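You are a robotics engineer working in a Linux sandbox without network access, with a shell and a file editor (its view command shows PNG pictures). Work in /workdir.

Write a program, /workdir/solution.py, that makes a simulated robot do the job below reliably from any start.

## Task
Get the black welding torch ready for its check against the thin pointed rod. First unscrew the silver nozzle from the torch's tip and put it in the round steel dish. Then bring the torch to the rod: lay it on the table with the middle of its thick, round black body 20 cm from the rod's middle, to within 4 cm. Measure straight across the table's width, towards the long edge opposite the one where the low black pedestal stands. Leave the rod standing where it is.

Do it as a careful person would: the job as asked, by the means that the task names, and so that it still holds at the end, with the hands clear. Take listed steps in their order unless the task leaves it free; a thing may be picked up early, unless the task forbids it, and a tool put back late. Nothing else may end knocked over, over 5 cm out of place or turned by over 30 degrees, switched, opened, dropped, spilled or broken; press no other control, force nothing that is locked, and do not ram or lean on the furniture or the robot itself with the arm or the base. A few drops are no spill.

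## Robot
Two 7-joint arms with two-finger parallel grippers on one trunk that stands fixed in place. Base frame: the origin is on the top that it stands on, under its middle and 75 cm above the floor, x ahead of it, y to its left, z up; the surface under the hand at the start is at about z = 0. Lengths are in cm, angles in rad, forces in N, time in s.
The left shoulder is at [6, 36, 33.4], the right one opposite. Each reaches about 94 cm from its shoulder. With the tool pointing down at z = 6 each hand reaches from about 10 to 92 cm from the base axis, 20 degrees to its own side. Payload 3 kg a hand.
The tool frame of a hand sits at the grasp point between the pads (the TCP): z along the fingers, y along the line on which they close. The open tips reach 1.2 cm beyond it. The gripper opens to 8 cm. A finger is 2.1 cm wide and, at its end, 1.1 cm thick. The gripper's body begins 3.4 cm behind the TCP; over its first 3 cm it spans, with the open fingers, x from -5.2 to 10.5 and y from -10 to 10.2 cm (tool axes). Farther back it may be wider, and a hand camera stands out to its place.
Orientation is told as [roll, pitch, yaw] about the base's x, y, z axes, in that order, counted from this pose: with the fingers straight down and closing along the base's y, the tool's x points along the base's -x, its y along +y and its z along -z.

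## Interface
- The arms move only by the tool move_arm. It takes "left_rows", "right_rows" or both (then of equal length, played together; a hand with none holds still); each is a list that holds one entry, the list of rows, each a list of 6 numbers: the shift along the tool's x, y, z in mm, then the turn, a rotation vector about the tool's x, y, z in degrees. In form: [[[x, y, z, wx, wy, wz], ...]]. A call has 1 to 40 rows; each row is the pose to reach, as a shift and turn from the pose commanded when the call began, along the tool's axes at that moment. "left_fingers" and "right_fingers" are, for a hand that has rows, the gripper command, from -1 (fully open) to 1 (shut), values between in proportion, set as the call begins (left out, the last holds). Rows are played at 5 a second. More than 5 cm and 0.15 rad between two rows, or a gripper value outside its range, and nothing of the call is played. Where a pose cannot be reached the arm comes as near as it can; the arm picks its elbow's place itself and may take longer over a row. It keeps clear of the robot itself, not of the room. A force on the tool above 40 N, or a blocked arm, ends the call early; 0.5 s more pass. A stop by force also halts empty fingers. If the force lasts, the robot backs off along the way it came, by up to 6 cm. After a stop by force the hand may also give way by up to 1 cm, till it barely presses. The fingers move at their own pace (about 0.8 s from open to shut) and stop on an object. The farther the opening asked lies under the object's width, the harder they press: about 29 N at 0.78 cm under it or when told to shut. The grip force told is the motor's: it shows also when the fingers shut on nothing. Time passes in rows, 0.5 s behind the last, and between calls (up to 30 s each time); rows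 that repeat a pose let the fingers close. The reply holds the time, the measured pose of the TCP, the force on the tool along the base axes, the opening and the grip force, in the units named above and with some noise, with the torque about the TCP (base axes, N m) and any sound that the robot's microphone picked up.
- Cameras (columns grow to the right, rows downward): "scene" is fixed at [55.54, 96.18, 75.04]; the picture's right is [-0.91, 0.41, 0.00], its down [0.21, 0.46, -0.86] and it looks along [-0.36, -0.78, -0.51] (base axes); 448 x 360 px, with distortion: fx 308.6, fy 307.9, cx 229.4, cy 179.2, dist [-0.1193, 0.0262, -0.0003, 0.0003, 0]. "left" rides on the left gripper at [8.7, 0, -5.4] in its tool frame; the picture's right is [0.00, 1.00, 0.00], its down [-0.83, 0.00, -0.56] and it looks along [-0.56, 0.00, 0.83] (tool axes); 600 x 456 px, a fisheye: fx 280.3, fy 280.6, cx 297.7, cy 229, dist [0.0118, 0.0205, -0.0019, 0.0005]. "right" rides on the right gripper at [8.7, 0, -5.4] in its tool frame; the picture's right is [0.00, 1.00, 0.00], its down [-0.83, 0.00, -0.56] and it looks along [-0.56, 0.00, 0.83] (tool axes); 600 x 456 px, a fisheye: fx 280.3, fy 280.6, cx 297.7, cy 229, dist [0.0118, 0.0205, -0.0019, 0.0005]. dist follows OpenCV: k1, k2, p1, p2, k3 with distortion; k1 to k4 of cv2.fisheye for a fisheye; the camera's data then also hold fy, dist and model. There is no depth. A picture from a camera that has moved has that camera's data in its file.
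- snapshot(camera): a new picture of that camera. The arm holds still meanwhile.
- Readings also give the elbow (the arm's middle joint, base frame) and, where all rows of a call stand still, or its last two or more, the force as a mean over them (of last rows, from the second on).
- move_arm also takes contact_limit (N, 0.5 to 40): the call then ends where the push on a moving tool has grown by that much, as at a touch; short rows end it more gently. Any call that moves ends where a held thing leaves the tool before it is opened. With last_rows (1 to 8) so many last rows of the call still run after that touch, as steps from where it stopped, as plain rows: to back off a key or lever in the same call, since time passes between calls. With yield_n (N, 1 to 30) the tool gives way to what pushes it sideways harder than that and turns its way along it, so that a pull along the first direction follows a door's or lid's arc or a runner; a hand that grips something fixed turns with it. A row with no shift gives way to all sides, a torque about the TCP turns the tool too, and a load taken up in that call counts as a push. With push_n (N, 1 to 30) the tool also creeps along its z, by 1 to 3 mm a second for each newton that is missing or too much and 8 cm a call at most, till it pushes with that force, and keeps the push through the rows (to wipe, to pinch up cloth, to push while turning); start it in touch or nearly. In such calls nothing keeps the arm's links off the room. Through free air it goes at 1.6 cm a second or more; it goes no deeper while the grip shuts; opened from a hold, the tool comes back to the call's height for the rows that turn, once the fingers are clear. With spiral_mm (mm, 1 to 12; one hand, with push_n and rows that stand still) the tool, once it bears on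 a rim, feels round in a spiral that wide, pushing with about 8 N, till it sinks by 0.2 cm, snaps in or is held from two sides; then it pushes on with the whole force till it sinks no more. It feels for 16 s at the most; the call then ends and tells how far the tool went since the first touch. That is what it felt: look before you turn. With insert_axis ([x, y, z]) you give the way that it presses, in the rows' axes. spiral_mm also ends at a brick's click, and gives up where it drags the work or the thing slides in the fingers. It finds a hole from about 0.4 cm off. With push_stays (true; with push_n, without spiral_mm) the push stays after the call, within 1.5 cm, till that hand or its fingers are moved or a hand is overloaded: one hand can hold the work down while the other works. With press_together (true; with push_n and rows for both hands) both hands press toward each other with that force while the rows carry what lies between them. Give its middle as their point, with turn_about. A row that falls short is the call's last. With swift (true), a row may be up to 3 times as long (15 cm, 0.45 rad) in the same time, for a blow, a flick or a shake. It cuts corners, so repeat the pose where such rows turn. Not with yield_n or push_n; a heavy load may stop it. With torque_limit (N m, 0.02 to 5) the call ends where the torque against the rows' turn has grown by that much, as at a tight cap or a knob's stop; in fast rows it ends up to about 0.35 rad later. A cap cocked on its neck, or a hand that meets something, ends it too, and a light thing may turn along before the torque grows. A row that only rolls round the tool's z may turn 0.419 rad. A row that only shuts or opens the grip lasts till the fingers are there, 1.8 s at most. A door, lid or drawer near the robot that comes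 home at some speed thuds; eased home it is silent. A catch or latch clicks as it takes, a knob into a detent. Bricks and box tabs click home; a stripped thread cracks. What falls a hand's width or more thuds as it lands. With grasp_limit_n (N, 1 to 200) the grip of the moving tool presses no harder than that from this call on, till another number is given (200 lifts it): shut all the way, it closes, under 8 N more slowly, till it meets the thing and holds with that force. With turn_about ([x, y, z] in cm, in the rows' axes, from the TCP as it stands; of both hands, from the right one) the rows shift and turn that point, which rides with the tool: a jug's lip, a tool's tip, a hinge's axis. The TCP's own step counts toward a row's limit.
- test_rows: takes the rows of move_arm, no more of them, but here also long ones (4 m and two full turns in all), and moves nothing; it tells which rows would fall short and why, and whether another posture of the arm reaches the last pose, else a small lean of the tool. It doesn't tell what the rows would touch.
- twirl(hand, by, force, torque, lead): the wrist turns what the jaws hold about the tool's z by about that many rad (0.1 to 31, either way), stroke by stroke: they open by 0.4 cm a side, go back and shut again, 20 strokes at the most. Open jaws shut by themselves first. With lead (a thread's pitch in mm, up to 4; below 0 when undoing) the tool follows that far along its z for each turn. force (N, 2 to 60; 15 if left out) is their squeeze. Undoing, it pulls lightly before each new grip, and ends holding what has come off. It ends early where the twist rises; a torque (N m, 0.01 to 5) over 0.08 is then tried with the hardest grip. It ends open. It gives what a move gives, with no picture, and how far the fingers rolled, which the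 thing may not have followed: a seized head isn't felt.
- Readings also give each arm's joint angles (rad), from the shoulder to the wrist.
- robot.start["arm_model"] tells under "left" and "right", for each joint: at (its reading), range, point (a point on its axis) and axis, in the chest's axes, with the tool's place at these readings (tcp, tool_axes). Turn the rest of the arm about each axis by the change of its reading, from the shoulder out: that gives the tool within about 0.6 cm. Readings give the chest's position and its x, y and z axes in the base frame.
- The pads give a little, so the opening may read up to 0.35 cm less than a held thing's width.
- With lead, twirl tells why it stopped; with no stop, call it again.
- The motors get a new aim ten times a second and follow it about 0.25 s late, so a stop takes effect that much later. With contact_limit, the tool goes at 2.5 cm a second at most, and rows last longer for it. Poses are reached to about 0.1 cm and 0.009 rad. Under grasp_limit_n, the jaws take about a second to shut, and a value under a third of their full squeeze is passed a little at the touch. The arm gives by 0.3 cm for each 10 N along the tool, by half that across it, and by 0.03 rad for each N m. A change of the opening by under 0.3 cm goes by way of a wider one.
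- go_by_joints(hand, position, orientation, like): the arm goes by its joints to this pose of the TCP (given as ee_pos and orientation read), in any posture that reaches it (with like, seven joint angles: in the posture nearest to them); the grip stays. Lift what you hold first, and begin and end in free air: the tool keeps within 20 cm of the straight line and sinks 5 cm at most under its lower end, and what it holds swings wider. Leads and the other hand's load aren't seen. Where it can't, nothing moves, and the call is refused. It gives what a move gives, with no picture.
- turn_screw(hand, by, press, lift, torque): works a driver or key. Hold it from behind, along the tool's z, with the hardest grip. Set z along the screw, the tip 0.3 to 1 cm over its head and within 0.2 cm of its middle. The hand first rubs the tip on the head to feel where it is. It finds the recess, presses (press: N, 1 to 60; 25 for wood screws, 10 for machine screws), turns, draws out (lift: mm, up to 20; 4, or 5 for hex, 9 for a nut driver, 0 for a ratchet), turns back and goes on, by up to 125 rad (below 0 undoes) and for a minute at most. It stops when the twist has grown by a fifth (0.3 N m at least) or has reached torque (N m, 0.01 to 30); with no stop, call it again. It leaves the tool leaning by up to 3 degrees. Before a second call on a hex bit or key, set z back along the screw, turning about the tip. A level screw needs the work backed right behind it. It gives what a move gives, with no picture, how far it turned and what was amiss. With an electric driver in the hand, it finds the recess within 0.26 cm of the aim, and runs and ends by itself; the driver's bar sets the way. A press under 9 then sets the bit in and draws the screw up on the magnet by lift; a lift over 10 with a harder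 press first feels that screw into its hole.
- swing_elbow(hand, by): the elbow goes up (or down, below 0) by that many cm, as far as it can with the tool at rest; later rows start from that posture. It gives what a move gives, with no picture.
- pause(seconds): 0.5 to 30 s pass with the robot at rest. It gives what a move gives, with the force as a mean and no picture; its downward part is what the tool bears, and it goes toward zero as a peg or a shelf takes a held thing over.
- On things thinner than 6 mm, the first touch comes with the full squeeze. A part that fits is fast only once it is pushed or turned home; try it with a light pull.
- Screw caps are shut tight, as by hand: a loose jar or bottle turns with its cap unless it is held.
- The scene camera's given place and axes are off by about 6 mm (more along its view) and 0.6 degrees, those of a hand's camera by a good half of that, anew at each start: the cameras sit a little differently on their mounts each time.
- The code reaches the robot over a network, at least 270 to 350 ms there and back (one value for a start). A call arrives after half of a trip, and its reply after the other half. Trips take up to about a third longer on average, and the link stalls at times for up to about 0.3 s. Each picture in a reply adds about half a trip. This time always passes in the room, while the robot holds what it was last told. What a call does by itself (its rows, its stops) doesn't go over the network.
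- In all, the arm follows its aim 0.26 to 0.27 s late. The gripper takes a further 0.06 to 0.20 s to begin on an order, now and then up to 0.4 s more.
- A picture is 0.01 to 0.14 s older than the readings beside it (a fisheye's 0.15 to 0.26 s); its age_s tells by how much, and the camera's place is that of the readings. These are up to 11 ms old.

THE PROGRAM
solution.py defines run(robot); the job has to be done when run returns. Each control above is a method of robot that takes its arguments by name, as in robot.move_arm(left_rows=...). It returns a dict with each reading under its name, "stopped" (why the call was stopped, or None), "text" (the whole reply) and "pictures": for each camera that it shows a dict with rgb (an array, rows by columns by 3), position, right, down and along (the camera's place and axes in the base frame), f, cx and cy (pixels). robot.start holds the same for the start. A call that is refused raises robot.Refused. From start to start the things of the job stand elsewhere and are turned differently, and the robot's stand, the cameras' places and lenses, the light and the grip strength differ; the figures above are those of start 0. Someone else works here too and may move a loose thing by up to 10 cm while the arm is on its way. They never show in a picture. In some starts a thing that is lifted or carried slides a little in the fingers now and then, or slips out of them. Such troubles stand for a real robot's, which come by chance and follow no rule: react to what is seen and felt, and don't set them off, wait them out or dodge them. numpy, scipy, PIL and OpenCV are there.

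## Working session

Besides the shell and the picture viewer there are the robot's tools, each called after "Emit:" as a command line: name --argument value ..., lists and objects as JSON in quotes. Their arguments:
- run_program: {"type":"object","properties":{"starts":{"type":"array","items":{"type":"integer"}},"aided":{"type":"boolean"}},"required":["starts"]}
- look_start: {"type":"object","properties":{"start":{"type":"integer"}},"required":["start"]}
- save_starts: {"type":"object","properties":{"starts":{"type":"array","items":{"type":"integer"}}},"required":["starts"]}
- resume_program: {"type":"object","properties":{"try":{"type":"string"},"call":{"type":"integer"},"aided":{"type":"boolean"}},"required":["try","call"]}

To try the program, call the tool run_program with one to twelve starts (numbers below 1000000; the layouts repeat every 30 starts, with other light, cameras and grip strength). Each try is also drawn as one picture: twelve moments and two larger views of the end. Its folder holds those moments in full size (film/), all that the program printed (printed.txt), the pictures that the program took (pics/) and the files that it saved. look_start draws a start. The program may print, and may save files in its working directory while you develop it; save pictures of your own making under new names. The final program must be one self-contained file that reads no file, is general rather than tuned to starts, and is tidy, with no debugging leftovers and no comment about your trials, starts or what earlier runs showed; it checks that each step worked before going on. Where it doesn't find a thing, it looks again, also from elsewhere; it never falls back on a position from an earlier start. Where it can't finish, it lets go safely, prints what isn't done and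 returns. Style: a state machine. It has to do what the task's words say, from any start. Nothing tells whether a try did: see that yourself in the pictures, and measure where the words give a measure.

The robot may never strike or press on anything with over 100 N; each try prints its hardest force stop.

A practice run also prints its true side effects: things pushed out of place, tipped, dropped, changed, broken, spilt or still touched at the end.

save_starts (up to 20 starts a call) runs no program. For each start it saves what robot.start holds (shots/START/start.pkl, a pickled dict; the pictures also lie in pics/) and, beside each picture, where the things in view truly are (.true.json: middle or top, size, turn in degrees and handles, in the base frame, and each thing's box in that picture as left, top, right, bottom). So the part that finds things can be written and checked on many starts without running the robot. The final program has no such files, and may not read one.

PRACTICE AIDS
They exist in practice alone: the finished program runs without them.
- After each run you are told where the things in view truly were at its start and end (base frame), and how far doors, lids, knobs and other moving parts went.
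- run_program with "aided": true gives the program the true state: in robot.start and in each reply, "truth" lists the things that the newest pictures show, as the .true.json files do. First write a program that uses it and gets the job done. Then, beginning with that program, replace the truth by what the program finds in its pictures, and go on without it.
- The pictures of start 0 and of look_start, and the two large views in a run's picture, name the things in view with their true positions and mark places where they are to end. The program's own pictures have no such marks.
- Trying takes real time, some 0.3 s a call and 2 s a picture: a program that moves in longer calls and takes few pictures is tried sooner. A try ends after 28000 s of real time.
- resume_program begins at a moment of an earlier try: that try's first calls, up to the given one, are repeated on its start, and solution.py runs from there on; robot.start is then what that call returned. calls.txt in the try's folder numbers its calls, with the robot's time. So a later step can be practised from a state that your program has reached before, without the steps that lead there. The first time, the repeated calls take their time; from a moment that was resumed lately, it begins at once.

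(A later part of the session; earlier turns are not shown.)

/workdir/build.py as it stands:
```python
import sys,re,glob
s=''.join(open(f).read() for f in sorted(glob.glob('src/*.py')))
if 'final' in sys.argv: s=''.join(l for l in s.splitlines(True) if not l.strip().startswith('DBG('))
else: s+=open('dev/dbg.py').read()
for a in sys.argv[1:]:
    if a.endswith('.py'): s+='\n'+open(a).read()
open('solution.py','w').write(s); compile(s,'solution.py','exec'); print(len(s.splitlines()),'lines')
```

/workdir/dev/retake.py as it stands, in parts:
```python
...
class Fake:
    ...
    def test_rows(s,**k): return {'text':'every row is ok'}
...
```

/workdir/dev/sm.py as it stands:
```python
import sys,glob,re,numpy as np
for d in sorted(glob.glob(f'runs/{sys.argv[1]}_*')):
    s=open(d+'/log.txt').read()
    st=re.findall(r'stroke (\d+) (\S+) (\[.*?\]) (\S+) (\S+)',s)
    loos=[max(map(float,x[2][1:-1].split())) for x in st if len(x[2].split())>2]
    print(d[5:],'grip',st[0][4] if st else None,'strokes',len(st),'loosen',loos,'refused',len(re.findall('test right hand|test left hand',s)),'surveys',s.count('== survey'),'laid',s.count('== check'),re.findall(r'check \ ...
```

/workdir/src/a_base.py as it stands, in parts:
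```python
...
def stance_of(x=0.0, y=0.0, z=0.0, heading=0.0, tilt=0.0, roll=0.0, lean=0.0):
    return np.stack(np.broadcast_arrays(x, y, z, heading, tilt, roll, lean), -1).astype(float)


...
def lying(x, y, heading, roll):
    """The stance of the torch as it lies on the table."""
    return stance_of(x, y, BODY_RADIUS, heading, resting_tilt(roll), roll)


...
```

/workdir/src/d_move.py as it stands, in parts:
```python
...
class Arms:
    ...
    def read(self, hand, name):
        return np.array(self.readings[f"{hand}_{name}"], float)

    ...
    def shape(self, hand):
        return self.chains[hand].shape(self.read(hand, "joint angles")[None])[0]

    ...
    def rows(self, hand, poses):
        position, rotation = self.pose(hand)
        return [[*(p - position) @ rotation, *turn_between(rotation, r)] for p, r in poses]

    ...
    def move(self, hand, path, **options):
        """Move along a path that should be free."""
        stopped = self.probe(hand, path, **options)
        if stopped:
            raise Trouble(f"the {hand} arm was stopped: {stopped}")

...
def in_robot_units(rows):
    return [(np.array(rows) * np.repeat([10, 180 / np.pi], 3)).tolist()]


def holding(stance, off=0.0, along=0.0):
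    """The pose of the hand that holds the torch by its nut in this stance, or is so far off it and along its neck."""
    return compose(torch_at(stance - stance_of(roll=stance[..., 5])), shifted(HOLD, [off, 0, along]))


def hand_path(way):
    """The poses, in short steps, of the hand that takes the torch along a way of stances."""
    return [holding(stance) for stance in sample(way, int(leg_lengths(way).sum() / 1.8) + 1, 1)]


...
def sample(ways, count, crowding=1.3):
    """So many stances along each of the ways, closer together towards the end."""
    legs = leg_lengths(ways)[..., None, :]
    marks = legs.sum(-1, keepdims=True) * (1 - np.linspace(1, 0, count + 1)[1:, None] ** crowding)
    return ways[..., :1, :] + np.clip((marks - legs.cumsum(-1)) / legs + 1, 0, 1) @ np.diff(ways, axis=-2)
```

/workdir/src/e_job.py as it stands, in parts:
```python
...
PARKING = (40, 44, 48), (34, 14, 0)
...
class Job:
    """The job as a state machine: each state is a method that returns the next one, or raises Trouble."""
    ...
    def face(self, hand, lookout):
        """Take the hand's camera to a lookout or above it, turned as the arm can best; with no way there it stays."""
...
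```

Emit:
run_program --starts '[510,502,523,515,516,500,501,503,504,505,506,507]' --aided true

```text
start 510: the program ran to its end; ended at 362 s after 153 calls; force stops 0; side effects: none; picture: runs/078_start510/film.png
truly, at the start (base frame, cm): welding torch middle [48.3, -3.2, 3.9], turned 26.0 degrees; gas nozzle middle [34.1, 4.6, 1.1], turned 26.0 degrees; steel parts dish middle [20.8, 23.2, 2.1], turned 100.0 degrees
truly, at the end (base frame, cm): welding torch middle [-7.3, -14.2, 3.8], turned 35.0 degrees; gas nozzle middle [22.4, 27.0, 2.4], turned -108.0 degrees; steel parts dish middle [20.8, 23.2, 2.1], turned 100.0 degrees; welding table top top [7.1, 7.1, 0.0], turned -45.0 degrees; thin pointed rod middle [15.5, -5.9, 6.9], turned -33.0 degrees
    check [  0.32 -19.15   4.9    2.91   1.76   1.42   0.  ] [15.58 -5.67  0.  ] 1.51

start 502: the program ran to its end; ended at 1746 s after 500 calls; force stops 0; side effects: none; picture: runs/078_start502/film.png
truly, at the start (base frame, cm): welding torch middle [46.9, -21.4, 3.9], turned -19.0 degrees; gas nozzle middle [42.4, -5.9, 1.1], turned -19.0 degrees; steel parts dish middle [43.8, 23.9, 2.1], turned 155.0 degrees; welding table top top [25.0, 15.0, 0.0], turned -90.0 degrees; contact tip middle [42.7, 21.5, 1.7], turned -100.0 degrees; contact tip middle [43.4, 23.1, 1.7], turned -105.0 degrees; contact tip middle [44.1, 24.6, 1.7], turned -110.0 degrees; contact tip middle [44.9, 26.2, 1.7], turned -115.0 degrees; thin pointed rod middle [22.6, 10.4, 6.9], turned -78.0 degrees
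truly, at the end (base frame, cm): welding torch middle [51.9, -19.9, 14.8], turned -11.0 degrees; gas nozzle middle [46.3, 23.2, 2.4], turned 157.0 degrees; steel parts dish middle [43.8, 23.9, 2.1], turned 155.0 degrees; welding table top top [25.0, 15.0, 0.0], turned -90.0 degrees; contact tip middle [44.9, 26.2, 1.7], turned -115.0 degrees; contact tip middle [44.1, 24.6, 1.7], turned -110.0 degrees; contact tip middle [43.4, 23.1, 1.7], turned -105.0 degrees; contact tip middle [42.7, 21.5, 1.7], turned -100.0 degrees
Trouble: the nozzle does not come loose
Trouble: there is no free way for the torch
Trouble: there is no free way for the torch
Trouble: there is no free way for the torch
Not done: the torch does not lie at its place by the rod.

start 523: the program ran to its end; ended at 487 s after 205 calls; force stops 0; side effects: none; picture: runs/078_start523/film.png
truly, at the start (base frame, cm): welding torch middle [51.9, -21.4, 3.9], turned -19.0 degrees; gas nozzle middle [47.4, -5.9, 1.1], turned -19.0 degrees; steel parts dish middle [54.0, 33.3, 2.1], turned -44.0 degrees; welding table top top [30.0, 15.0, 0.0], turned -90.0 degrees; contact tip middle [52.3, 31.5, 1.7], turned 46.0 degrees; contact tip middle [53.4, 32.7, 1.7], turned 51.0 degrees; contact tip middle [54.6, 34.0, 1.7], turned 56.0 degrees; contact tip middle [55.8, 35.2, 1.7], turned 61.0 degrees; thin pointed rod middle [32.4, 22.0, 6.9], turned -78.0 degrees
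truly, at the end (base frame, cm): welding torch middle [21.3, 16.0, 5.9], turned -161.0 degrees; gas nozzle middle [56.8, 32.1, 2.4], turned -45.0 degrees; steel parts dish middle [54.0, 33.3, 2.1], turned -44.0 degrees; welding table top top [30.0, 15.0, 0.0], turned -90.0 degrees; thin pointed rod middle [32.4, 22.0, 6.9], turned -78.0 degrees; contact tip middle [52.3, 31.5, 1.7], turned 46.0 degrees; contact tip middle [53.4, 32.7, 1.7], turned 51.0 degrees; contact tip middle [54.6, 34.0, 1.7], turned 56.0 degrees; contact tip middle [55.8, 35.2, 1.7], turned 61.0 degrees
    SOUND 149 heard: thud
Trouble: the right arm was stopped: stopped in row 37 (right hand): the held thing left the tool; the commande
    check [15.23 19.2   4.9   4.66  1.76 -1.42  0.  ] [32.33 22.19  0.  ] 4.05
    check [13.05 19.67  4.9   6.03  1.78 -1.09  0.  ] [32.25 21.93  0.  ] 2.38

start 515: the program ran to its end; ended at 329 s after 140 calls; force stops 0; side effects: none; picture: runs/078_start515/film.png
truly, at the start (base frame, cm): welding torch middle [51.9, -21.4, 3.9], turned -19.0 degrees; gas nozzle middle [47.4, -5.9, 1.1], turned -19.0 degrees; steel parts dish middle [57.5, 8.6, 2.1], turned -80.0 degrees; welding table top top [30.0, 15.0, 0.0], turned -90.0 degrees; contact tip middle [60.1, 9.1, 1.7], turned 25.0 degrees; contact tip middle [58.4, 8.8, 1.7], turned 20.0 degrees; contact tip middle [56.7, 8.5, 1.7], turned 15.0 degrees; contact tip middle [55.0, 8.2, 1.7], turned 10.0 degrees
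truly, at the end (base frame, cm): welding torch middle [11.4, -6.5, 3.8], turned 157.0 degrees; gas nozzle middle [58.4, 5.8, 2.4], turned -78.0 degrees; steel parts dish middle [57.5, 8.6, 2.1], turned -80.0 degrees; welding table top top [30.0, 15.0, 0.0], turned -90.0 degrees; thin pointed rod middle [29.7, 2.1, 6.9], turned -78.0 degrees
    check [11.89  2.4   4.9  -1.32  1.76  1.42  0.  ] [29.45  2.06  0.  ] 2.38

start 516: the program ran to its end; ended at 350 s after 146 calls; force stops 0; side effects: none; picture: runs/078_start516/film.png
truly, at the start (base frame, cm): welding torch middle [51.9, -26.4, 3.9], turned -19.0 degrees; gas nozzle middle [47.4, -10.9, 1.1], turned -19.0 degrees; steel parts dish middle [43.0, 18.5, 2.1], turned 103.0 degrees; welding table top top [30.0, 10.0, 0.0], turned -90.0 degrees; contact tip middle [45.4, 19.1, 1.7], turned -167.0 degrees; contact tip middle [43.8, 18.7, 1.7], turned -162.0 degrees; contact tip middle [42.1, 18.3, 1.7], turned -157.0 degrees; contact tip middle [40.5, 17.9, 1.7], turned -152.0 degrees; thin pointed rod middle [31.1, 4.1, 6.9], turned -78.0 degrees
truly, at the end (base frame, cm): welding torch middle [13.1, -4.3, 3.8], turned 169.0 degrees; gas nozzle middle [43.7, 14.7, 2.4], turned -80.0 degrees; steel parts dish middle [43.0, 18.5, 2.1], turned 103.0 degrees; welding table top top [30.0, 10.0, 0.0], turned -90.0 degrees; thin pointed rod middle [31.1, 4.1, 6.9], turned -78.0 degrees; contact tip middle [40.5, 17.9, 1.7], turned -152.0 degrees; contact tip middle [42.1, 18.3, 1.7], turned -157.0 degrees; contact tip middle [43.8, 18.7, 1.7], turned -162.0 degrees; contact tip middle [45.4, 19.1, 1.7], turned -167.0 degrees
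    check [11.87  4.67  4.9  -1.06  1.76  1.42  0.  ] [30.77  3.88  0.  ] 1.16

start 500: the program ran to its end; ended at 337 s after 145 calls; force stops 0; side effects: none; picture: runs/078_start500/film.png
truly, at the start (base frame, cm): welding torch middle [51.9, -26.4, 3.9], turned -19.0 degrees; gas nozzle middle [47.4, -10.9, 1.1], turned -19.0 degrees; steel parts dish middle [44.3, 37.2, 2.1], turned 39.0 degrees; welding table top top [30.0, 10.0, 0.0], turned -90.0 degrees; thin pointed rod middle [39.1, 2.9, 6.9], turned -78.0 degrees; contact tip middle [45.9, 35.2, 1.7], turned 129.0 degrees; contact tip middle [44.8, 36.6, 1.7], turned 134.0 degrees
truly, at the end (base frame, cm): welding torch middle [23.1, -8.5, 5.1], turned -178.0 degrees; gas nozzle middle [45.6, 39.4, 2.4], turned 41.0 degrees; steel parts dish middle [44.3, 37.2, 2.1], turned 39.0 degrees; welding table top top [30.0, 10.0, 0.0], turned -90.0 degrees; thin pointed rod middle [39.1, 2.9, 6.9], turned -78.0 degrees; contact tip middle [42.6, 39.2, 1.7], turned 144.0 degrees; contact tip middle [43.7, 37.9, 1.7], turned 139.0 degrees; contact tip middle [44.8, 36.6, 1.7], turned 134.0 degrees; contact tip middle [45.9, 35.2, 1.7], turned 129.0 degrees
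    check [19.48  0.28  4.9  -0.8   1.76  1.42  0.  ] [39.22  3.25  0.  ] 2.67

start 501: the program ran to its end; ended at 341 s after 146 calls; force stops 0; side effects: none; picture: runs/078_start501/film.png
truly, at the start (base frame, cm): welding torch middle [51.9, -26.4, 3.9], turned -19.0 degrees; gas nozzle middle [47.4, -10.9, 1.1], turned -19.0 degrees; steel parts dish middle [59.5, 38.5, 2.1], turned 75.0 degrees; welding table top top [30.0, 10.0, 0.0], turned -90.0 degrees; contact tip middle [61.9, 37.8, 1.7], turned 165.0 degrees; contact tip middle [60.3, 38.3, 1.7], turned 170.0 degrees; contact tip middle [58.6, 38.7, 1.7], turned 175.0 degrees; contact tip middle [57.0, 39.2, 1.7], turned 180.0 degrees
truly, at the end (base frame, cm): welding torch middle [26.3, 9.6, 3.8], turned -68.0 degrees; gas nozzle middle [61.0, 40.8, 2.4], turned -105.0 degrees; steel parts dish middle [59.5, 38.5, 2.1], turned 75.0 degrees; welding table top top [30.0, 10.0, 0.0], turned -90.0 degrees; thin pointed rod middle [39.1, 3.7, 6.9], turned -78.0 degrees; contact tip middle [58.6, 38.7, 1.7], turned 175.0 degrees; contact tip middle [60.3, 38.3, 1.7], turned 170.0 degrees; contact tip middle [61.9, 37.8, 1.7], turned 165.0 degrees
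    check [19.51  3.54  4.9   1.1   1.76  1.42  0.  ] [39.02  3.58  0.  ] 0.55

start 503: the program ran to its end; ended at 336 s after 144 calls; force stops 0; side effects: none; picture: runs/078_start503/film.png
truly, at the start (base frame, cm): welding torch middle [51.9, -21.4, 3.9], turned -19.0 degrees; gas nozzle middle [47.4, -5.9, 1.1], turned -19.0 degrees; steel parts dish middle [52.6, 44.2, 2.1], turned 24.0 degrees; welding table top top [30.0, 15.0, 0.0], turned -90.0 degrees; contact tip middle [53.6, 41.9, 1.7], turned 114.0 degrees; contact tip middle [52.9, 43.5, 1.7], turned 119.0 degrees; thin pointed rod middle [41.8, 9.3, 6.9], turned -78.0 degrees; contact tip middle [52.2, 45.0, 1.7], turned 124.0 degrees; contact tip middle [51.6, 46.6, 1.7], turned 129.0 degrees
truly, at the end (base frame, cm): welding torch middle [20.8, 0.2, 3.8], turned 155.0 degrees; gas nozzle middle [55.9, 44.6, 2.4], turned 0.0 degrees; steel parts dish middle [52.6, 44.2, 2.1], turned 24.0 degrees; welding table top top [30.0, 15.0, 0.0], turned -90.0 degrees; thin pointed rod middle [41.8, 9.3, 6.9], turned -78.0 degrees; contact tip middle [52.9, 43.5, 1.7], turned 119.0 degrees; contact tip middle [53.6, 41.9, 1.7], turned 114.0 degrees; contact tip middle [52.2, 45.0, 1.7], turned 124.0 degrees; contact tip middle [51.6, 46.6, 1.7], turned 129.0 degrees
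    check [21.58  9.24  4.9  -1.29  1.76  1.42  0.  ] [41.78  9.36  0.  ] 0.27

start 504: the program ran to its end; ended at 357 s after 153 calls; force stops 0; side effects: none; picture: runs/078_start504/film.png
truly, at the start (base frame, cm): welding torch middle [51.9, -21.4, 3.9], turned -19.0 degrees; gas nozzle middle [47.4, -5.9, 1.1], turned -19.0 degrees; steel parts dish middle [41.7, 41.3, 2.1], turned 141.0 degrees; welding table top top [30.0, 15.0, 0.0], turned -90.0 degrees; thin pointed rod middle [44.2, 11.0, 6.9], turned -78.0 degrees; contact tip middle [40.1, 39.3, 1.7], turned -114.0 degrees; contact tip middle [41.1, 40.6, 1.7], turned -119.0 degrees; contact tip middle [42.2, 41.9, 1.7], turned -124.0 degrees; contact tip middle [43.2, 43.2, 1.7], turned -129.0 degrees
truly, at the end (base frame, cm): welding torch middle [22.6, 1.8, 3.8], turned 151.0 degrees; gas nozzle middle [43.8, 39.2, 2.4], turned -43.0 degrees; steel parts dish middle [41.7, 41.3, 2.1], turned 141.0 degrees; welding table top top [30.0, 15.0, 0.0], turned -90.0 degrees; thin pointed rod middle [44.2, 11.0, 6.9], turned -78.0 degrees; contact tip middle [41.1, 40.6, 1.7], turned -119.0 degrees; contact tip middle [40.1, 39.3, 1.7], turned -114.0 degrees; contact tip middle [42.2, 41.9, 1.7], turned -124.0 degrees; contact tip middle [43.2, 43.2, 1.7], turned -129.0 degrees
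    check [24.39 11.02  4.9  -1.38  1.76  1.42  0.  ] [44.26 11.11  0.  ] 0.15

start 505: the program ran to its end; ended at 333 s after 146 calls; force stops 0; side effects: none; picture: runs/078_start505/film.png
truly, at the start (base frame, cm): welding torch middle [51.9, -26.4, 3.9], turned -19.0 degrees; gas nozzle middle [47.4, -10.9, 1.1], turned -19.0 degrees; steel parts dish middle [56.0, 44.9, 2.1], turned 119.0 degrees; welding table top top [30.0, 10.0, 0.0], turned -90.0 degrees; thin pointed rod middle [47.7, 5.0, 6.9], turned -78.0 degrees; contact tip middle [53.7, 43.6, 1.7], turned -136.0 degrees; contact tip middle [55.2, 44.5, 1.7], turned -141.0 degrees; contact tip middle [56.7, 45.3, 1.7], turned -146.0 degrees; contact tip middle [58.2, 46.1, 1.7], turned -151.0 degrees
truly, at the end (base frame, cm): welding torch middle [31.2, 13.3, 3.8], turned -40.0 degrees; gas nozzle middle [57.7, 43.1, 2.4], turned -60.0 degrees; steel parts dish middle [56.0, 44.9, 2.1], turned 119.0 degrees; welding table top top [30.0, 10.0, 0.0], turned -90.0 degrees; thin pointed rod middle [47.7, 5.0, 6.9], turned -78.0 degrees
    check [27.99  4.9   4.9   1.59  1.76  1.42  0.  ] [47.77  4.96  0.  ] 0.28

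start 506: the program ran to its end; ended at 337 s after 142 calls; force stops 0; side effects: none; picture: runs/078_start506/film.png
truly, at the start (base frame, cm): welding torch middle [51.9, -26.4, 3.9], turned -19.0 degrees; gas nozzle middle [47.4, -10.9, 1.1], turned -19.0 degrees; steel parts dish middle [49.2, 33.1, 2.1], turned 77.0 degrees; welding table top top [30.0, 10.0, 0.0], turned -90.0 degrees; contact tip middle [51.6, 32.5, 1.7], turned 167.0 degrees; contact tip middle [50.0, 32.9, 1.7], turned 172.0 degrees; contact tip middle [48.3, 33.3, 1.7], turned 177.0 degrees; contact tip middle [46.7, 33.7, 1.7], turned -178.0 degrees; thin pointed rod middle [28.8, 6.1, 6.9], turned -78.0 degrees
truly, at the end (base frame, cm): welding torch middle [12.4, -2.1, 3.8], turned 179.0 degrees; gas nozzle middle [48.5, 30.1, 2.4], turned -105.0 degrees; steel parts dish middle [49.2, 33.1, 2.1], turned 77.0 degrees; welding table top top [30.0, 10.0, 0.0], turned -90.0 degrees; thin pointed rod middle [28.8, 6.1, 6.9], turned -78.0 degrees; contact tip middle [46.7, 33.7, 1.7], turned -178.0 degrees; contact tip middle [48.3, 33.3, 1.7], turned 177.0 degrees; contact tip middle [50.0, 32.9, 1.7], turned 172.0 degrees; contact tip middle [51.6, 32.5, 1.7], turned 167.0 degrees
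    check [ 9.43  6.62  4.9  -0.87  1.76  1.42  0.  ] [28.29  5.72  0.  ] 1.06

start 507: the program ran to its end; ended at 349 s after 149 calls; force stops 0; side effects: none; picture: runs/078_start507/film.png
truly, at the start (base frame, cm): welding torch middle [51.9, -31.4, 3.9], turned -19.0 degrees; gas nozzle middle [47.4, -15.9, 1.1], turned -19.0 degrees; steel parts dish middle [42.5, 14.2, 2.1], turned 14.0 degrees; welding table top top [30.0, 5.0, 0.0], turned -90.0 degrees; contact tip middle [43.1, 11.8, 1.7], turned 104.0 degrees; contact tip middle [42.7, 13.4, 1.7], turned 108.0 degrees; contact tip middle [42.3, 15.1, 1.7], turned 113.0 degrees; contact tip middle [41.9, 16.7, 1.7], turned 118.0 degrees; thin pointed rod middle [35.4, -7.8, 6.9], turned -78.0 degrees
truly, at the end (base frame, cm): welding torch middle [21.3, -0.5, 3.8], turned -60.0 degrees; gas nozzle middle [45.4, 15.1, 2.4], turned 10.0 degrees; steel parts dish middle [42.5, 14.2, 2.1], turned 14.0 degrees; welding table top top [30.0, 5.0, 0.0], turned -90.0 degrees; thin pointed rod middle [35.4, -7.8, 6.9], turned -78.0 degrees; contact tip middle [43.0, 11.7, 1.7], turned 104.0 degrees; contact tip middle [42.7, 13.4, 1.7], turned 109.0 degrees; contact tip middle [42.3, 15.1, 1.7], turned 114.0 degrees; contact tip middle [41.9, 16.7, 1.7], turned 119.0 degrees
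    check [15.32 -7.31  4.9   1.23  1.76  1.42  0.  ] [34.99 -7.54  0.  ] 0.43
```

```bash
cd /workdir && python3 dev/sm.py 078 | cut -c1-260; grep -n "==\|Trouble\|stroke\|reach" runs/078_start502/log.txt | cut -c1-200 | head -90
```

```text
078_start500 grip 40.1 strokes 13 loosen [0.25, 0.03] refused 1 surveys 2 laid 1 ['2.67'] []
078_start501 grip 43.9 strokes 13 loosen [0.37, 0.03] refused 0 surveys 2 laid 1 ['0.55'] []
078_start502 grip 25.1 strokes 26 loosen [0.2, 0.21, 0.23, 0.2, 0.17, 0.16, 0.14, 0.05] refused 197 surveys 5 laid 0 [] ['the nozzle does not come loose', 'there is no free way for the torch', 'there is no free way for the torch', 'there is no free way for the
078_start503 grip 43.3 strokes 13 loosen [0.29, 0.02] refused 3 surveys 2 laid 1 ['0.27'] []
078_start504 grip 35.7 strokes 14 loosen [0.34, 0.01] refused 0 surveys 2 laid 1 ['0.15'] []
078_start505 grip 25.3 strokes 13 loosen [0.41, 0.02] refused 1 surveys 2 laid 1 ['0.28'] []
078_start506 grip 29.2 strokes 13 loosen [0.39, 0.01] refused 0 surveys 2 laid 1 ['1.06'] []
078_start507 grip 27.7 strokes 13 loosen [0.35, 0.03] refused 0 surveys 2 laid 1 ['0.43'] []
078_start510 grip 25.9 strokes 13 loosen [0.36, 0.05] refused 0 surveys 2 laid 1 ['1.51'] []
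078_start515 grip 34.3 strokes 13 loosen [0.34, 0.0] refused 2 surveys 2 laid 1 ['2.38'] []
078_start516 grip 42.9 strokes 14 loosen [0.27, 0.03] refused 2 surveys 2 laid 1 ['1.16'] []
078_start523 grip 39.3 strokes 15 loosen [0.35, 0.05] refused 2 surveys 3 laid 2 ['4.05', '2.38'] ['the right arm was stopped: stopped in row 37 (right hand): the held thing left the tool; the commanded pose is now the measured one']
7:== survey call 0 t 0.0
8:    reach left 6 margin 0.45 room 14.7 [ 0.44 -0.01  0.11  2.19  0.    0.96  0.55] [ 0.32 -0.54  0.05  2.43  0.23  1.42  0.3 ]
9:    reach right 6 margin 0.49 room 13.7 [-0.36 -0.21  0.57  2.48  0.15  0.84  0.1 ] [-0.58 -0.78  0.74  2.39  0.61  1.64 -0.11]
10:    reach left 6 margin 1.15 room 17.1 [ 0.33 -0.54  0.05  2.43  0.23  1.42  0.3 ] [ 0.24  0.24 -0.11  1.47  0.17  1.98  0.13]
11:    reach right 6 margin 1.16 room 15.8 [-0.51 -0.74  0.7   2.4   0.58  1.61 -0.07] [-0.39  0.28  0.63  1.48  0.04  1.96  0.24]
17:== take_torch call 9 t 11.4
18:    reach left 6 margin 0.91 room 19.0 [ 0.22  0.24 -0.09  1.48  0.17  1.97  0.13] [ 0.01 -0.05 -0.25  1.97  0.27  2.04 -0.42]
19:    reach right 0 margin 0.32 room 14.6 [-0.42  0.28  0.67  1.49  0.03  1.96  0.25] [-0.37 -0.15  1.19  2.49 -0.6   1.13 -0.77]
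24:== stand_torch call 17 t 37.6
33:== meet_nozzle call 23 t 66.4
34:    reach left 0 margin 0.44 room 6.4 [ 0.   -0.04 -0.24  1.97  0.26  2.03 -0.43] [0.06 0.68 0.25 1.73 1.51 1.64 1.46]
39:== loosen call 34 t 88.1
42:      stroke 0 0.0 [0.2  0.08 0.09 0.11 0.12] 4.9 25.1
47:      stroke 1 -0.15 [0.02] 4.6 25.1
49:      stroke 2 0.0 [0.1  0.08 0.14 0.05 0.21] 5.2 24.7
52:      stroke 3 0.15 [0.07] 6.8 25.3
54:      stroke 4 0.0 [0.12 0.07 0.16 0.07 0.23] 6.8 24.7
56:      stroke 5 -0.2 [0.01] 6.4 25.3
58:      stroke 6 0.0 [0.08 0.11 0.19 0.17 0.2 ] 6.5 24.4
60:      stroke 7 -0.1 [0.06] 5.7 24.4
62:      stroke 8 0.0 [0.06 0.16 0.17 0.09 0.13] 7.1 25.0
65:      stroke 9 0.2 [0.15] 6.6 25.0
67:      stroke 10 0.0 [0.08 0.13 0.03 0.13 0.16] 6.2 25.0
70:      stroke 11 -0.15 [-0.02] 6.4 25.4
71:Trouble: the nozzle does not come loose
72:== recover call 113 t 239.1
75:    reach left 6 margin 0.90 room 9.9 [ 0.96  0.03 -0.08  2.13  1.82  0.22  1.92] [ 0.48 -0.06 -0.7   1.98  0.25  2.03 -0.4 ]
78:== survey call 121 t 265.3
79:    reach left 6 margin 0.48 room 16.7 [ 0.34 -0.05 -0.56  1.97  0.26  2.04 -0.41] [-0.45 -0.71  0.67  2.4   0.55  1.59 -0.04]
80:    reach right 6 margin 0.47 room 4.1 [-1.8   1.34  1.48  2.58 -0.5   0.79 -1.36] [-1.54  1.02  2.23  2.41 -0.48  1.54  1.03]
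81:    reach left 6 margin 1.16 room 17.3 [-0.43 -0.7   0.65  2.4   0.54  1.59 -0.02] [-0.24  0.26  0.44  1.48  0.08  1.96  0.21]
82:    reach right 6 margin 0.88 room 7.9 [-1.53  1.02  2.23  2.41 -0.48  1.54  1.02] [-1.99 -0.78  1.6   1.42  0.67  2.21 -0.35]
86:== take_torch call 130 t 281.8
87:    reach left 6 margin 0.91 room 19.0 [-0.22  0.26  0.43  1.48  0.09  1.96  0.21] [-0.48 -0.05  0.23  1.97  0.28  2.04 -0.44]
88:    reach right 0 margin 0.38 room 9.5 [-1.99 -0.74  1.63  1.42  0.65  2.2  -0.33] [-0.75  0.16  0.35  2.35  0.84  1.33 -2.54]
93:== stand_torch call 138 t 307.2
102:== meet_nozzle call 144 t 328.9
103:    reach left 4 margin 0.43 room 4.8 [-0.48 -0.04  0.24  1.97  0.27  2.04 -0.44] [0.06 1.11 0.38 1.2  1.36 1.83 1.59]
109:== loosen call 156 t 351.9
111:      stroke 12 0.0 [0.12 0.14 0.12 0.1  0.06] 5.3 25.2
114:      stroke 13 -0.15 [-0.01] 6.3 25.2
116:      stroke 14 0.0 [-0.02  0.05 -0.04  0.02 -0.03] 5.6 25.2
119:== unscrew call 178 t 394.3
121:      stroke 15 0.0 [0.02] 7.1 25.0
125:      stroke 16 0.0 [-0.01] 6.4 24.8
129:      stroke 17 0.0 [-0.05] 3.6 25.1
133:      stroke 18 0.0 [0.04] 2.9 24.9
138:      stroke 19 0.0 [0.01] 4.7 25.3
142:      stroke 20 0.0 [-0.] 5.4 25.1
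146:      stroke 21 0.0 [-0.01] 5.6 24.9
150:      stroke 22 0.0 [-0.01] 5.6 25.0
154:      stroke 23 0.0 [-0.] 4.4 25.1
158:      stroke 24 0.0 [-0.02] 5.6 24.7
162:      stroke 25 0.0 [0.] 3.9 25.0
169:== place_nozzle call 240 t 536.0
170:    reach left 6 margin 0.28 room 7.4 [-0.04  0.88  0.65  1.43  1.33  1.42  1.67] [-0.94 -0.9   1.22  2.6   0.92  1.16  1.19]
175:    reach left 9 margin 0.33 room 8.6 [-0.92 -0.85  1.2   2.6   0.89  1.13  1.22] [-1.04 -0.84  1.33  2.53  0.94  1.11  0.77]
182:== survey call 252 t 558.3
183:    reach left 6 margin 0.50 room 10.1 [-1.01 -0.76  1.32  2.53  0.88  1.05  0.81] [-0.68 -0.85  0.8   2.38  0.67  1.7  -0.17]
184:    reach left 6 margin 1.16 room 11.7 [-0.68 -0.85  0.8   2.38  0.67  1.7  -0.17] [-0.35  0.27  0.58  1.48  0.05  1.96  0.24]
187:== lay_torch call 257 t 565.1
188:    reach left 6 margin 0.91 room 19.0 [-0.34  0.27  0.57  1.48  0.06  1.96  0.24] [-0.67 -0.05  0.43  1.97  0.28  2.04 -0.45]
329:Trouble: there is no free way for the torch
330:== recover call 328 t 569.0
333:== survey call 332 t 937.0
334:    reach left 6 margin 0.48 room 16.6 [-0.63 -0.05  0.38  1.97  0.28  2.04 -0.45] [-0.46 -0.71  0.67  2.4   0.55  1.59 -0.04]
335:    reach right 6 margin 0.50 room 3.7 [-0.64 -0.    0.44  2.52  1.1   1.22 -2.49] [-0.68 -0.85  0.8   2.38  0.66  1.7  -0.17]
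336:    reach left 6 margin 1.16 room 17.3 [-0.42 -0.69  0.64  2.4   0.53  1.58 -0.02] [-0.34  0.27  0.57  1.48  0.06  1.96  0.24]
337:    reach right 6 margin 1.16 room 8.3 [-0.69 -0.86  0.81  2.38  0.67  1.71 -0.18] [-0.42  0.28  0.67  1.48  0.03  1.96  0.25]
341:== take_torch call 341 t 951.1
342:    reach left 6 margin 0.91 room 19.0 [-0.37  0.28  0.6   1.48  0.05  1.96  0.24] [-0.64 -0.05  0.39  1.97  0.28  2.04 -0.45]
343:    reach right 0 margin 0.36 room 5.0 [-0.41  0.28  0.66  1.48  0.04  1.96  0.25] [-1.01  0.15  0.58  2.4   0.84  1.3  -2.53]
348:== lay_torch call 349 t 976.0
481:Trouble: there is no free way for the torch
482:== recover call 411 t 976.0
485:== survey call 415 t 1344.5
486:    reach left 6 margin 0.50 room 13.4 [-0.66 -0.05  0.41  1.97  0.28  2.04 -0.45] [-0.59 -0.79  0.75  2.38  0.62  1.65 -0.11]
487:    reach right 6 margin 0.50 room 4.1 [-0.87  0.01  0.68  2.5   1.07  1.23 -2.48] [-0.71 -0.87  0.81  2.38  0.68  1.72 -0.19]
488:    reach left 6 margin 1.16 room 15.5 [-0.53 -0.75  0.72  2.39  0.59  1.63 -0.08] [-0.37  0.28  0.61  1.48  0.05  1.96  0.25]
489:    reach right 6 margin 1.16 room 8.3 [-0.69 -0.86  0.81  2.38  0.67  1.7  -0.18] [-0.42  0.29  0.67  1.48  0.03  1.96  0.25]
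493:== take_torch call 424 t 1358.9
494:    reach left 6 margin 0.91 room 19.0 [-0.38  0.28  0.61  1.48  0.04  1.96  0.24] [-0.72 -0.05  0.47  1.97  0.28  2.04 -0.45]
495:    reach right 0 margin 0.35 room 5.0 [-0.43  0.29  0.68  1.48  0.03  1.96  0.26] [-1.03  0.12  0.6   2.43  0.87  1.29 -2.53]
500:== lay_torch call 432 t 1384.1
636:Trouble: there is no free way for the torch
637:== give_up call 497 t 1384.1
```

```bash
cd /workdir && awk '/== lay_torch/{c++} c==1' runs/078_start502/log.txt | paste - - | sed 's/.*\]\] //' | cut -c1-170 | head -50
```

```text
== lay_torch call 257 t 565.1	    reach left 6 margin 0.91 room 19.0 [-0.34  0.27  0.57  1.48  0.06  1.96  0.24] [-0.67 -0.05  0.43  1.97  0.28  2.04 -0.45]
[ 2.26 12.03  4.9   0.4   1.76  1.42  0.  ] score -8.99 129	    test right hand wou (row 35: the arm would meet the robot's body; short by 1.5 cm and 0.01
[ 3.33 11.07  4.9   2.39  1.78  1.42 -0.16] score -9.25 139	    test right hand wou (row 26: the arm would meet the robot's body; short by 1.9 cm and 0.08
[ 3.33 11.16  4.9   2.4   1.78  1.42 -0.07] score -9.98 147	    test right hand wou (row 25: the arm would meet the robot's body; short by 0.7 cm and 0.01
[ 1.86 11.74  4.9   0.38  1.76  1.42  0.  ] score -11.21 150	    test right hand wou (row 35: the arm would meet the robot's body; short by 0.5 cm and 0.0 
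[ 3.24 11.17  4.9   2.39  1.77  1.42 -0.06] score -10.89 140	    test right hand wou (row 26: the arm would meet the robot's body; short by 0.5 cm and 0.01
[ 3.35 11.24  4.9   2.39  1.78  1.42 -0.14] score -12.03 135	    test right hand wou (row 25: the arm would meet the robot's body; short by 0.9 cm and 0.03
[ 2.39 12.03  4.9   0.27  1.78  1.42 -0.17] score -12.52 141	    test right hand wou (row 35: the arm would meet the robot's body; short by 1.8 cm and 0.01
[ 2.76 11.62  4.9   2.35  1.78  1.42 -0.3 ] score -13.05 64	    test right hand wou (row 24: the arm would meet the robot's body; short by 2.8 cm and 0.03
[ 2.76 11.68  4.9   2.35  1.78  1.42 -0.3 ] score -14.81 54	    test right hand wou (row 24: the arm would meet the robot's body; short by 0.8 cm and 0.0 
[ 2.42 11.45  4.9   2.35  1.78  1.42 -0.21] score -15.08 66	    test right hand wou (row 26: the arm would meet the robot's body; short by 2.9 cm and 0.07
[ 3.22 12.05  4.9   0.23  1.78  1.42 -0.29] score -15.34 84	    test right hand wou (row 23: the arm would meet the robot's body; short by 0.6 cm and 0.01
[ 3.08 10.14  4.9  -0.38  1.76  1.42  0.  ] score -15.23 71	    test right hand wou (row 28: the arm would meet the robot's body; short by 3.0 cm and 0.08
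[ 3.08 10.14  4.9  -0.38  1.76  1.42  0.  ] score -14.98 91	    test right hand wou (row 26: the arm would meet the other arm; short by 1.7 cm and 0.087 r
[ 2.86 11.26  4.9   2.37  1.78  1.42 -0.18] score -14.56 79	    test right hand wou (row 25: the arm would meet the robot's body; short by 1.2 cm and 0.03
[ 3.34 11.12  4.9   2.39  1.78  1.42 -0.12] score -10.07 99	    test right hand wou (row 25: the arm would meet the robot's body; short by 0.5 cm and 0.03
[ 3.34 11.12  4.9   2.39  1.78  1.42 -0.12] score -12.41 90	    test right hand wou (row 25: the arm would meet the robot's body; short by 0.6 cm and 0.05
[ 2.09 11.89  4.9   0.38  1.76  1.42  0.  ] score -11.88 139	    test right hand wou (row 32: the arm would meet the other arm; short by 0.6 cm and 0.017 r
[ 3.64 11.09  4.9   2.41  1.78  1.42 -0.07] score -11.58 124	    test right hand wou (row 26: the arm would meet the robot's body; short by 2.5 cm and 0.10
[ 3.26 11.35  4.9   2.39  1.78  1.42 -0.09] score -11.8 146	    test right hand wou (row 25: the arm would meet the robot's body; short by 1.5 cm and 0.07
[ 2.06 11.81  4.9   0.29  1.78  1.42 -0.13] score -11.92 144	    test right hand wou (row 36: the arm would meet the robot's body; short by 1.8 cm and 0.01
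[ 3.17 11.31  4.9   2.39  1.77  1.42 -0.06] score -12.25 124	    test right hand wou (row 26: the arm would meet the robot's body; short by 0.9 cm and 0.07
[ 3.63 11.13  4.9   2.38  1.78  1.42 -0.3 ] score -13.28 76	    test right hand wou (row 24: the arm would meet the robot's body; short by 2.4 cm and 0.07
[ 3.27  9.38  4.9  -0.36  1.76  1.42  0.  ] score -13.81 81	    test right hand wou (row 24: the arm would meet the robot's body; short by 2.1 cm and 0.03
[ 2.13 11.96  4.9   0.39  1.76  1.42  0.  ] score -13.59 79	    test right hand wou (row 34: the arm would meet the robot's body; short by 1.5 cm and 0.01
[ 3.6  11.22  4.9   2.38  1.78  1.42 -0.3 ] score -13.54 62	    test right hand wou (row 25: the arm would meet the robot's body; short by 1.7 cm and 0.07
[ 3.26  9.42  4.9  -0.36  1.76  1.42  0.  ] score -13.73 53	    test right hand wou (row 26: the arm would meet the robot's body; short by 1.7 cm and 0.07
[ 3.26  9.42  4.9  -0.36  1.76  1.42  0.  ] score -13.69 33	    test right hand wou (row 26: the arm would meet the robot's body; short by 1.1 cm and 0.05
[ 3.33  9.42  4.9  -0.37  1.76  1.42  0.  ] score -13.61 41	    test right hand wou (row 26: the arm would meet the robot's body; short by 1.9 cm and 0.08
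[ 4.19 11.19  4.9   2.41  1.78  1.42 -0.21] score -13.77 70	    test right hand wou (row 26: the arm would meet the robot's body; short by 2.2 cm and 0.08
[ 1.8  11.74  4.9   0.37  1.76  1.42  0.  ] score -13.27 97	    test right hand wou (row 35: the arm would meet the robot's body; short by 2.5 cm and 0.07
[ 3.11  9.84  4.9  -0.37  1.76  1.42  0.  ] score -14.36 96	    test right hand wou (row 35: the arm would meet the robot's body; short by 1.6 cm and 0.05
[ 3.16  9.9   4.9  -0.38  1.76  1.42 -0.  ] score -15.0 76	    test right hand wou (row 34: the arm would meet the robot's body; short by 2.5 cm and 0.08
[ 3.19  9.68  4.9  -0.37  1.76  1.42  0.  ] score -14.8 82	    test right hand wou (row 36: the arm would meet the robot's body; short by 1.8 cm and 0.03
[ 3.4   9.72  4.9  -0.38  1.76  1.42  0.  ] score -15.2 72	    test right hand wou (row 35: the arm would meet the robot's body; short by 1.5 cm and 0.01
[ 3.4   9.72  4.9  -0.38  1.76  1.42  0.  ] score -15.6 101	    test right hand wou (row 34: the arm would meet the robot's body; short by 1.3 cm and 0.05
[ 3.94 11.48  4.9   2.42  1.78  1.42 -0.1 ] score -11.78 83	    test right hand wou (row 25: the arm would meet the robot's body; short by 1.2 cm and 0.05
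[ 4.27 11.2   4.9   2.43  1.78  1.42 -0.15] score -12.45 92	    test right hand wou (row 26: the arm would meet the robot's body; short by 3.0 cm and 0.15
[ 4.21 11.03  4.9   2.42  1.78  1.42 -0.16] score -13.6 113	    test right hand wou (row 25: the arm would meet the robot's body; short by 1.8 cm and 0.07
[ 4.03 10.97  4.9   2.42  1.78  1.42 -0.13] score -13.89 102	    test right hand wou (row 25: the arm would meet the robot's body; short by 1.7 cm and 0.07
[ 4.02 10.94  4.9   2.43  1.77  1.42 -0.05] score -14.16 128	    test right hand wou (row 26: the arm would meet the robot's body; short by 2.4 cm and 0.12
[ 4.17 11.03  4.9   2.42  1.78  1.42 -0.14] score -12.53 146	    test right hand wou (row 27: the arm would meet the robot's body; short by 1.8 cm and 0.15
[ 4.03 11.03  4.9   2.42  1.78  1.42 -0.11] score -12.27 141	    test right hand wou (row 26: the arm would meet the robot's body; short by 1.6 cm and 0.14
[ 3.63 11.36  4.9   2.4   1.78  1.42 -0.15] score -12.85 111	    test right hand wou (row 27: the arm would meet the robot's body; short by 2.7 cm and 0.08
[ 2.94 11.34  4.9   2.36  1.78  1.42 -0.28] score -13.15 125	    test right hand wou (row 25: the arm would meet the robot's body; short by 1.1 cm and 0.03
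[ 1.93 11.72  4.9   0.38  1.76  1.42  0.  ] score -12.35 146	    test right hand wou (row 35: the arm would meet the robot's body; short by 1.9 cm and 0.01
[ 1.73 11.72  4.9   0.38  1.76  1.42  0.  ] score -14.07 143	    test right hand wou (row 35: the arm would meet the robot's body; short by 1.8 cm and 0.0 
[ 3.55 11.26  4.9   2.4   1.78  1.42 -0.08] score -14.36 161	    test right hand wou (row 26: the arm would meet the robot's body; short by 0.4 cm and 0.01
[ 3.   11.88  4.9   0.29  1.78  1.42 -0.14] score -13.24 170	    test right hand wou (row 36: the arm would meet the robot's body; short by 2.3 cm and 0.01
[ 2.84 11.97  4.9   0.29  1.78  1.42 -0.14] score -15.73 176	    test right hand wou (row 35: the arm would meet the robot's body; short by 1.0 cm and 0.01
```

```bash
cd /workdir && cat > dev/h1.py <<'EOF'
def stand_end(self):
    a = self.arms; self.face("left", PARKING); rng = np.random.default_rng(1)
    s = self.torch
    hover = stance_of(26, -6, 27, 0.0, 1.76, s[5])
    a.move("right", hand_path(np.array([s, s + stance_of(z=6), stance_of(45, -19, 25, 0.8, 0.8, s[5]), hover])))
    out = []
    for k in range(500):
        end = lying(rng.uniform(-1, 14), rng.uniform(-4, 22), rng.uniform(-1.5, 1.0), s[5])
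        if k % 2: end = lying(rng.uniform(-1, 6.5), rng.uniform(7, 13), rng.uniform(-0.9, 0.6), s[5])
        end[6] = -0.3 * rng.integers(0, 2)
        top = end + stance_of(x=8, z=20)
        st = np.vstack([sample(np.array([hover, top]), 8, 1), sample(np.array([top, end + stance_of(x=5, z=5), end]), 30, 1)])
        reply = a.robot.test_rows(right_rows=in_robot_units(a.rows("right", [holding(x) for x in st])))["text"]
        out.append((st, reply))
    pickle.dump(dict(out=out, q=a.read("right", "joint angles"), ql=a.read("left", "joint angles"), left=a.shape("left")), open('h1.pkl', 'wb'))
Job.meet_nozzle = stand_end
EOF
python3 build.py dev/h1.py
```

```text
1415 lines
```

Emit:
run_program --starts '[502]' --aided true

```text
start 502: the program ran to its end; ended at 240 s after 524 calls; force stops 0; side effects: torch is still touched; picture: runs/079_start502/film.png
truly, at the start (base frame, cm): welding torch middle [46.9, -21.4, 3.9], turned -19.0 degrees; gas nozzle middle [42.4, -5.9, 1.1], turned -19.0 degrees; steel parts dish middle [43.8, 23.9, 2.1], turned 155.0 degrees; welding table top top [25.0, 15.0, 0.0], turned -90.0 degrees; contact tip middle [42.7, 21.5, 1.7], turned -100.0 degrees; contact tip middle [43.4, 23.1, 1.7], turned -105.0 degrees; contact tip middle [44.1, 24.6, 1.7], turned -110.0 degrees; contact tip middle [44.9, 26.2, 1.7], turned -115.0 degrees; thin pointed rod middle [22.6, 10.4, 6.9], turned -78.0 degrees
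truly, at the end (base frame, cm): welding torch middle [34.5, -9.7, 25.3], turned -131.0 degrees; gas nozzle middle [50.7, -11.4, 23.2], turned -131.0 degrees; steel parts dish middle [43.8, 23.9, 2.1], turned 155.0 degrees; welding table top top [25.0, 15.0, 0.0], turned -90.0 degrees; thin pointed rod middle [22.6, 10.4, 6.9], turned -78.0 degrees; contact tip middle [42.7, 21.5, 1.7], turned -100.0 degrees; contact tip middle [43.4, 23.1, 1.7], turned -105.0 degrees; contact tip middle [44.9, 26.2, 1.7], turned -115.0 degrees; contact tip middle [44.1, 24.6, 1.7], turned -110.0 degrees
Not done: the nozzle is not seen in the dish.
Not done: the torch does not lie at its place by the rod.
```

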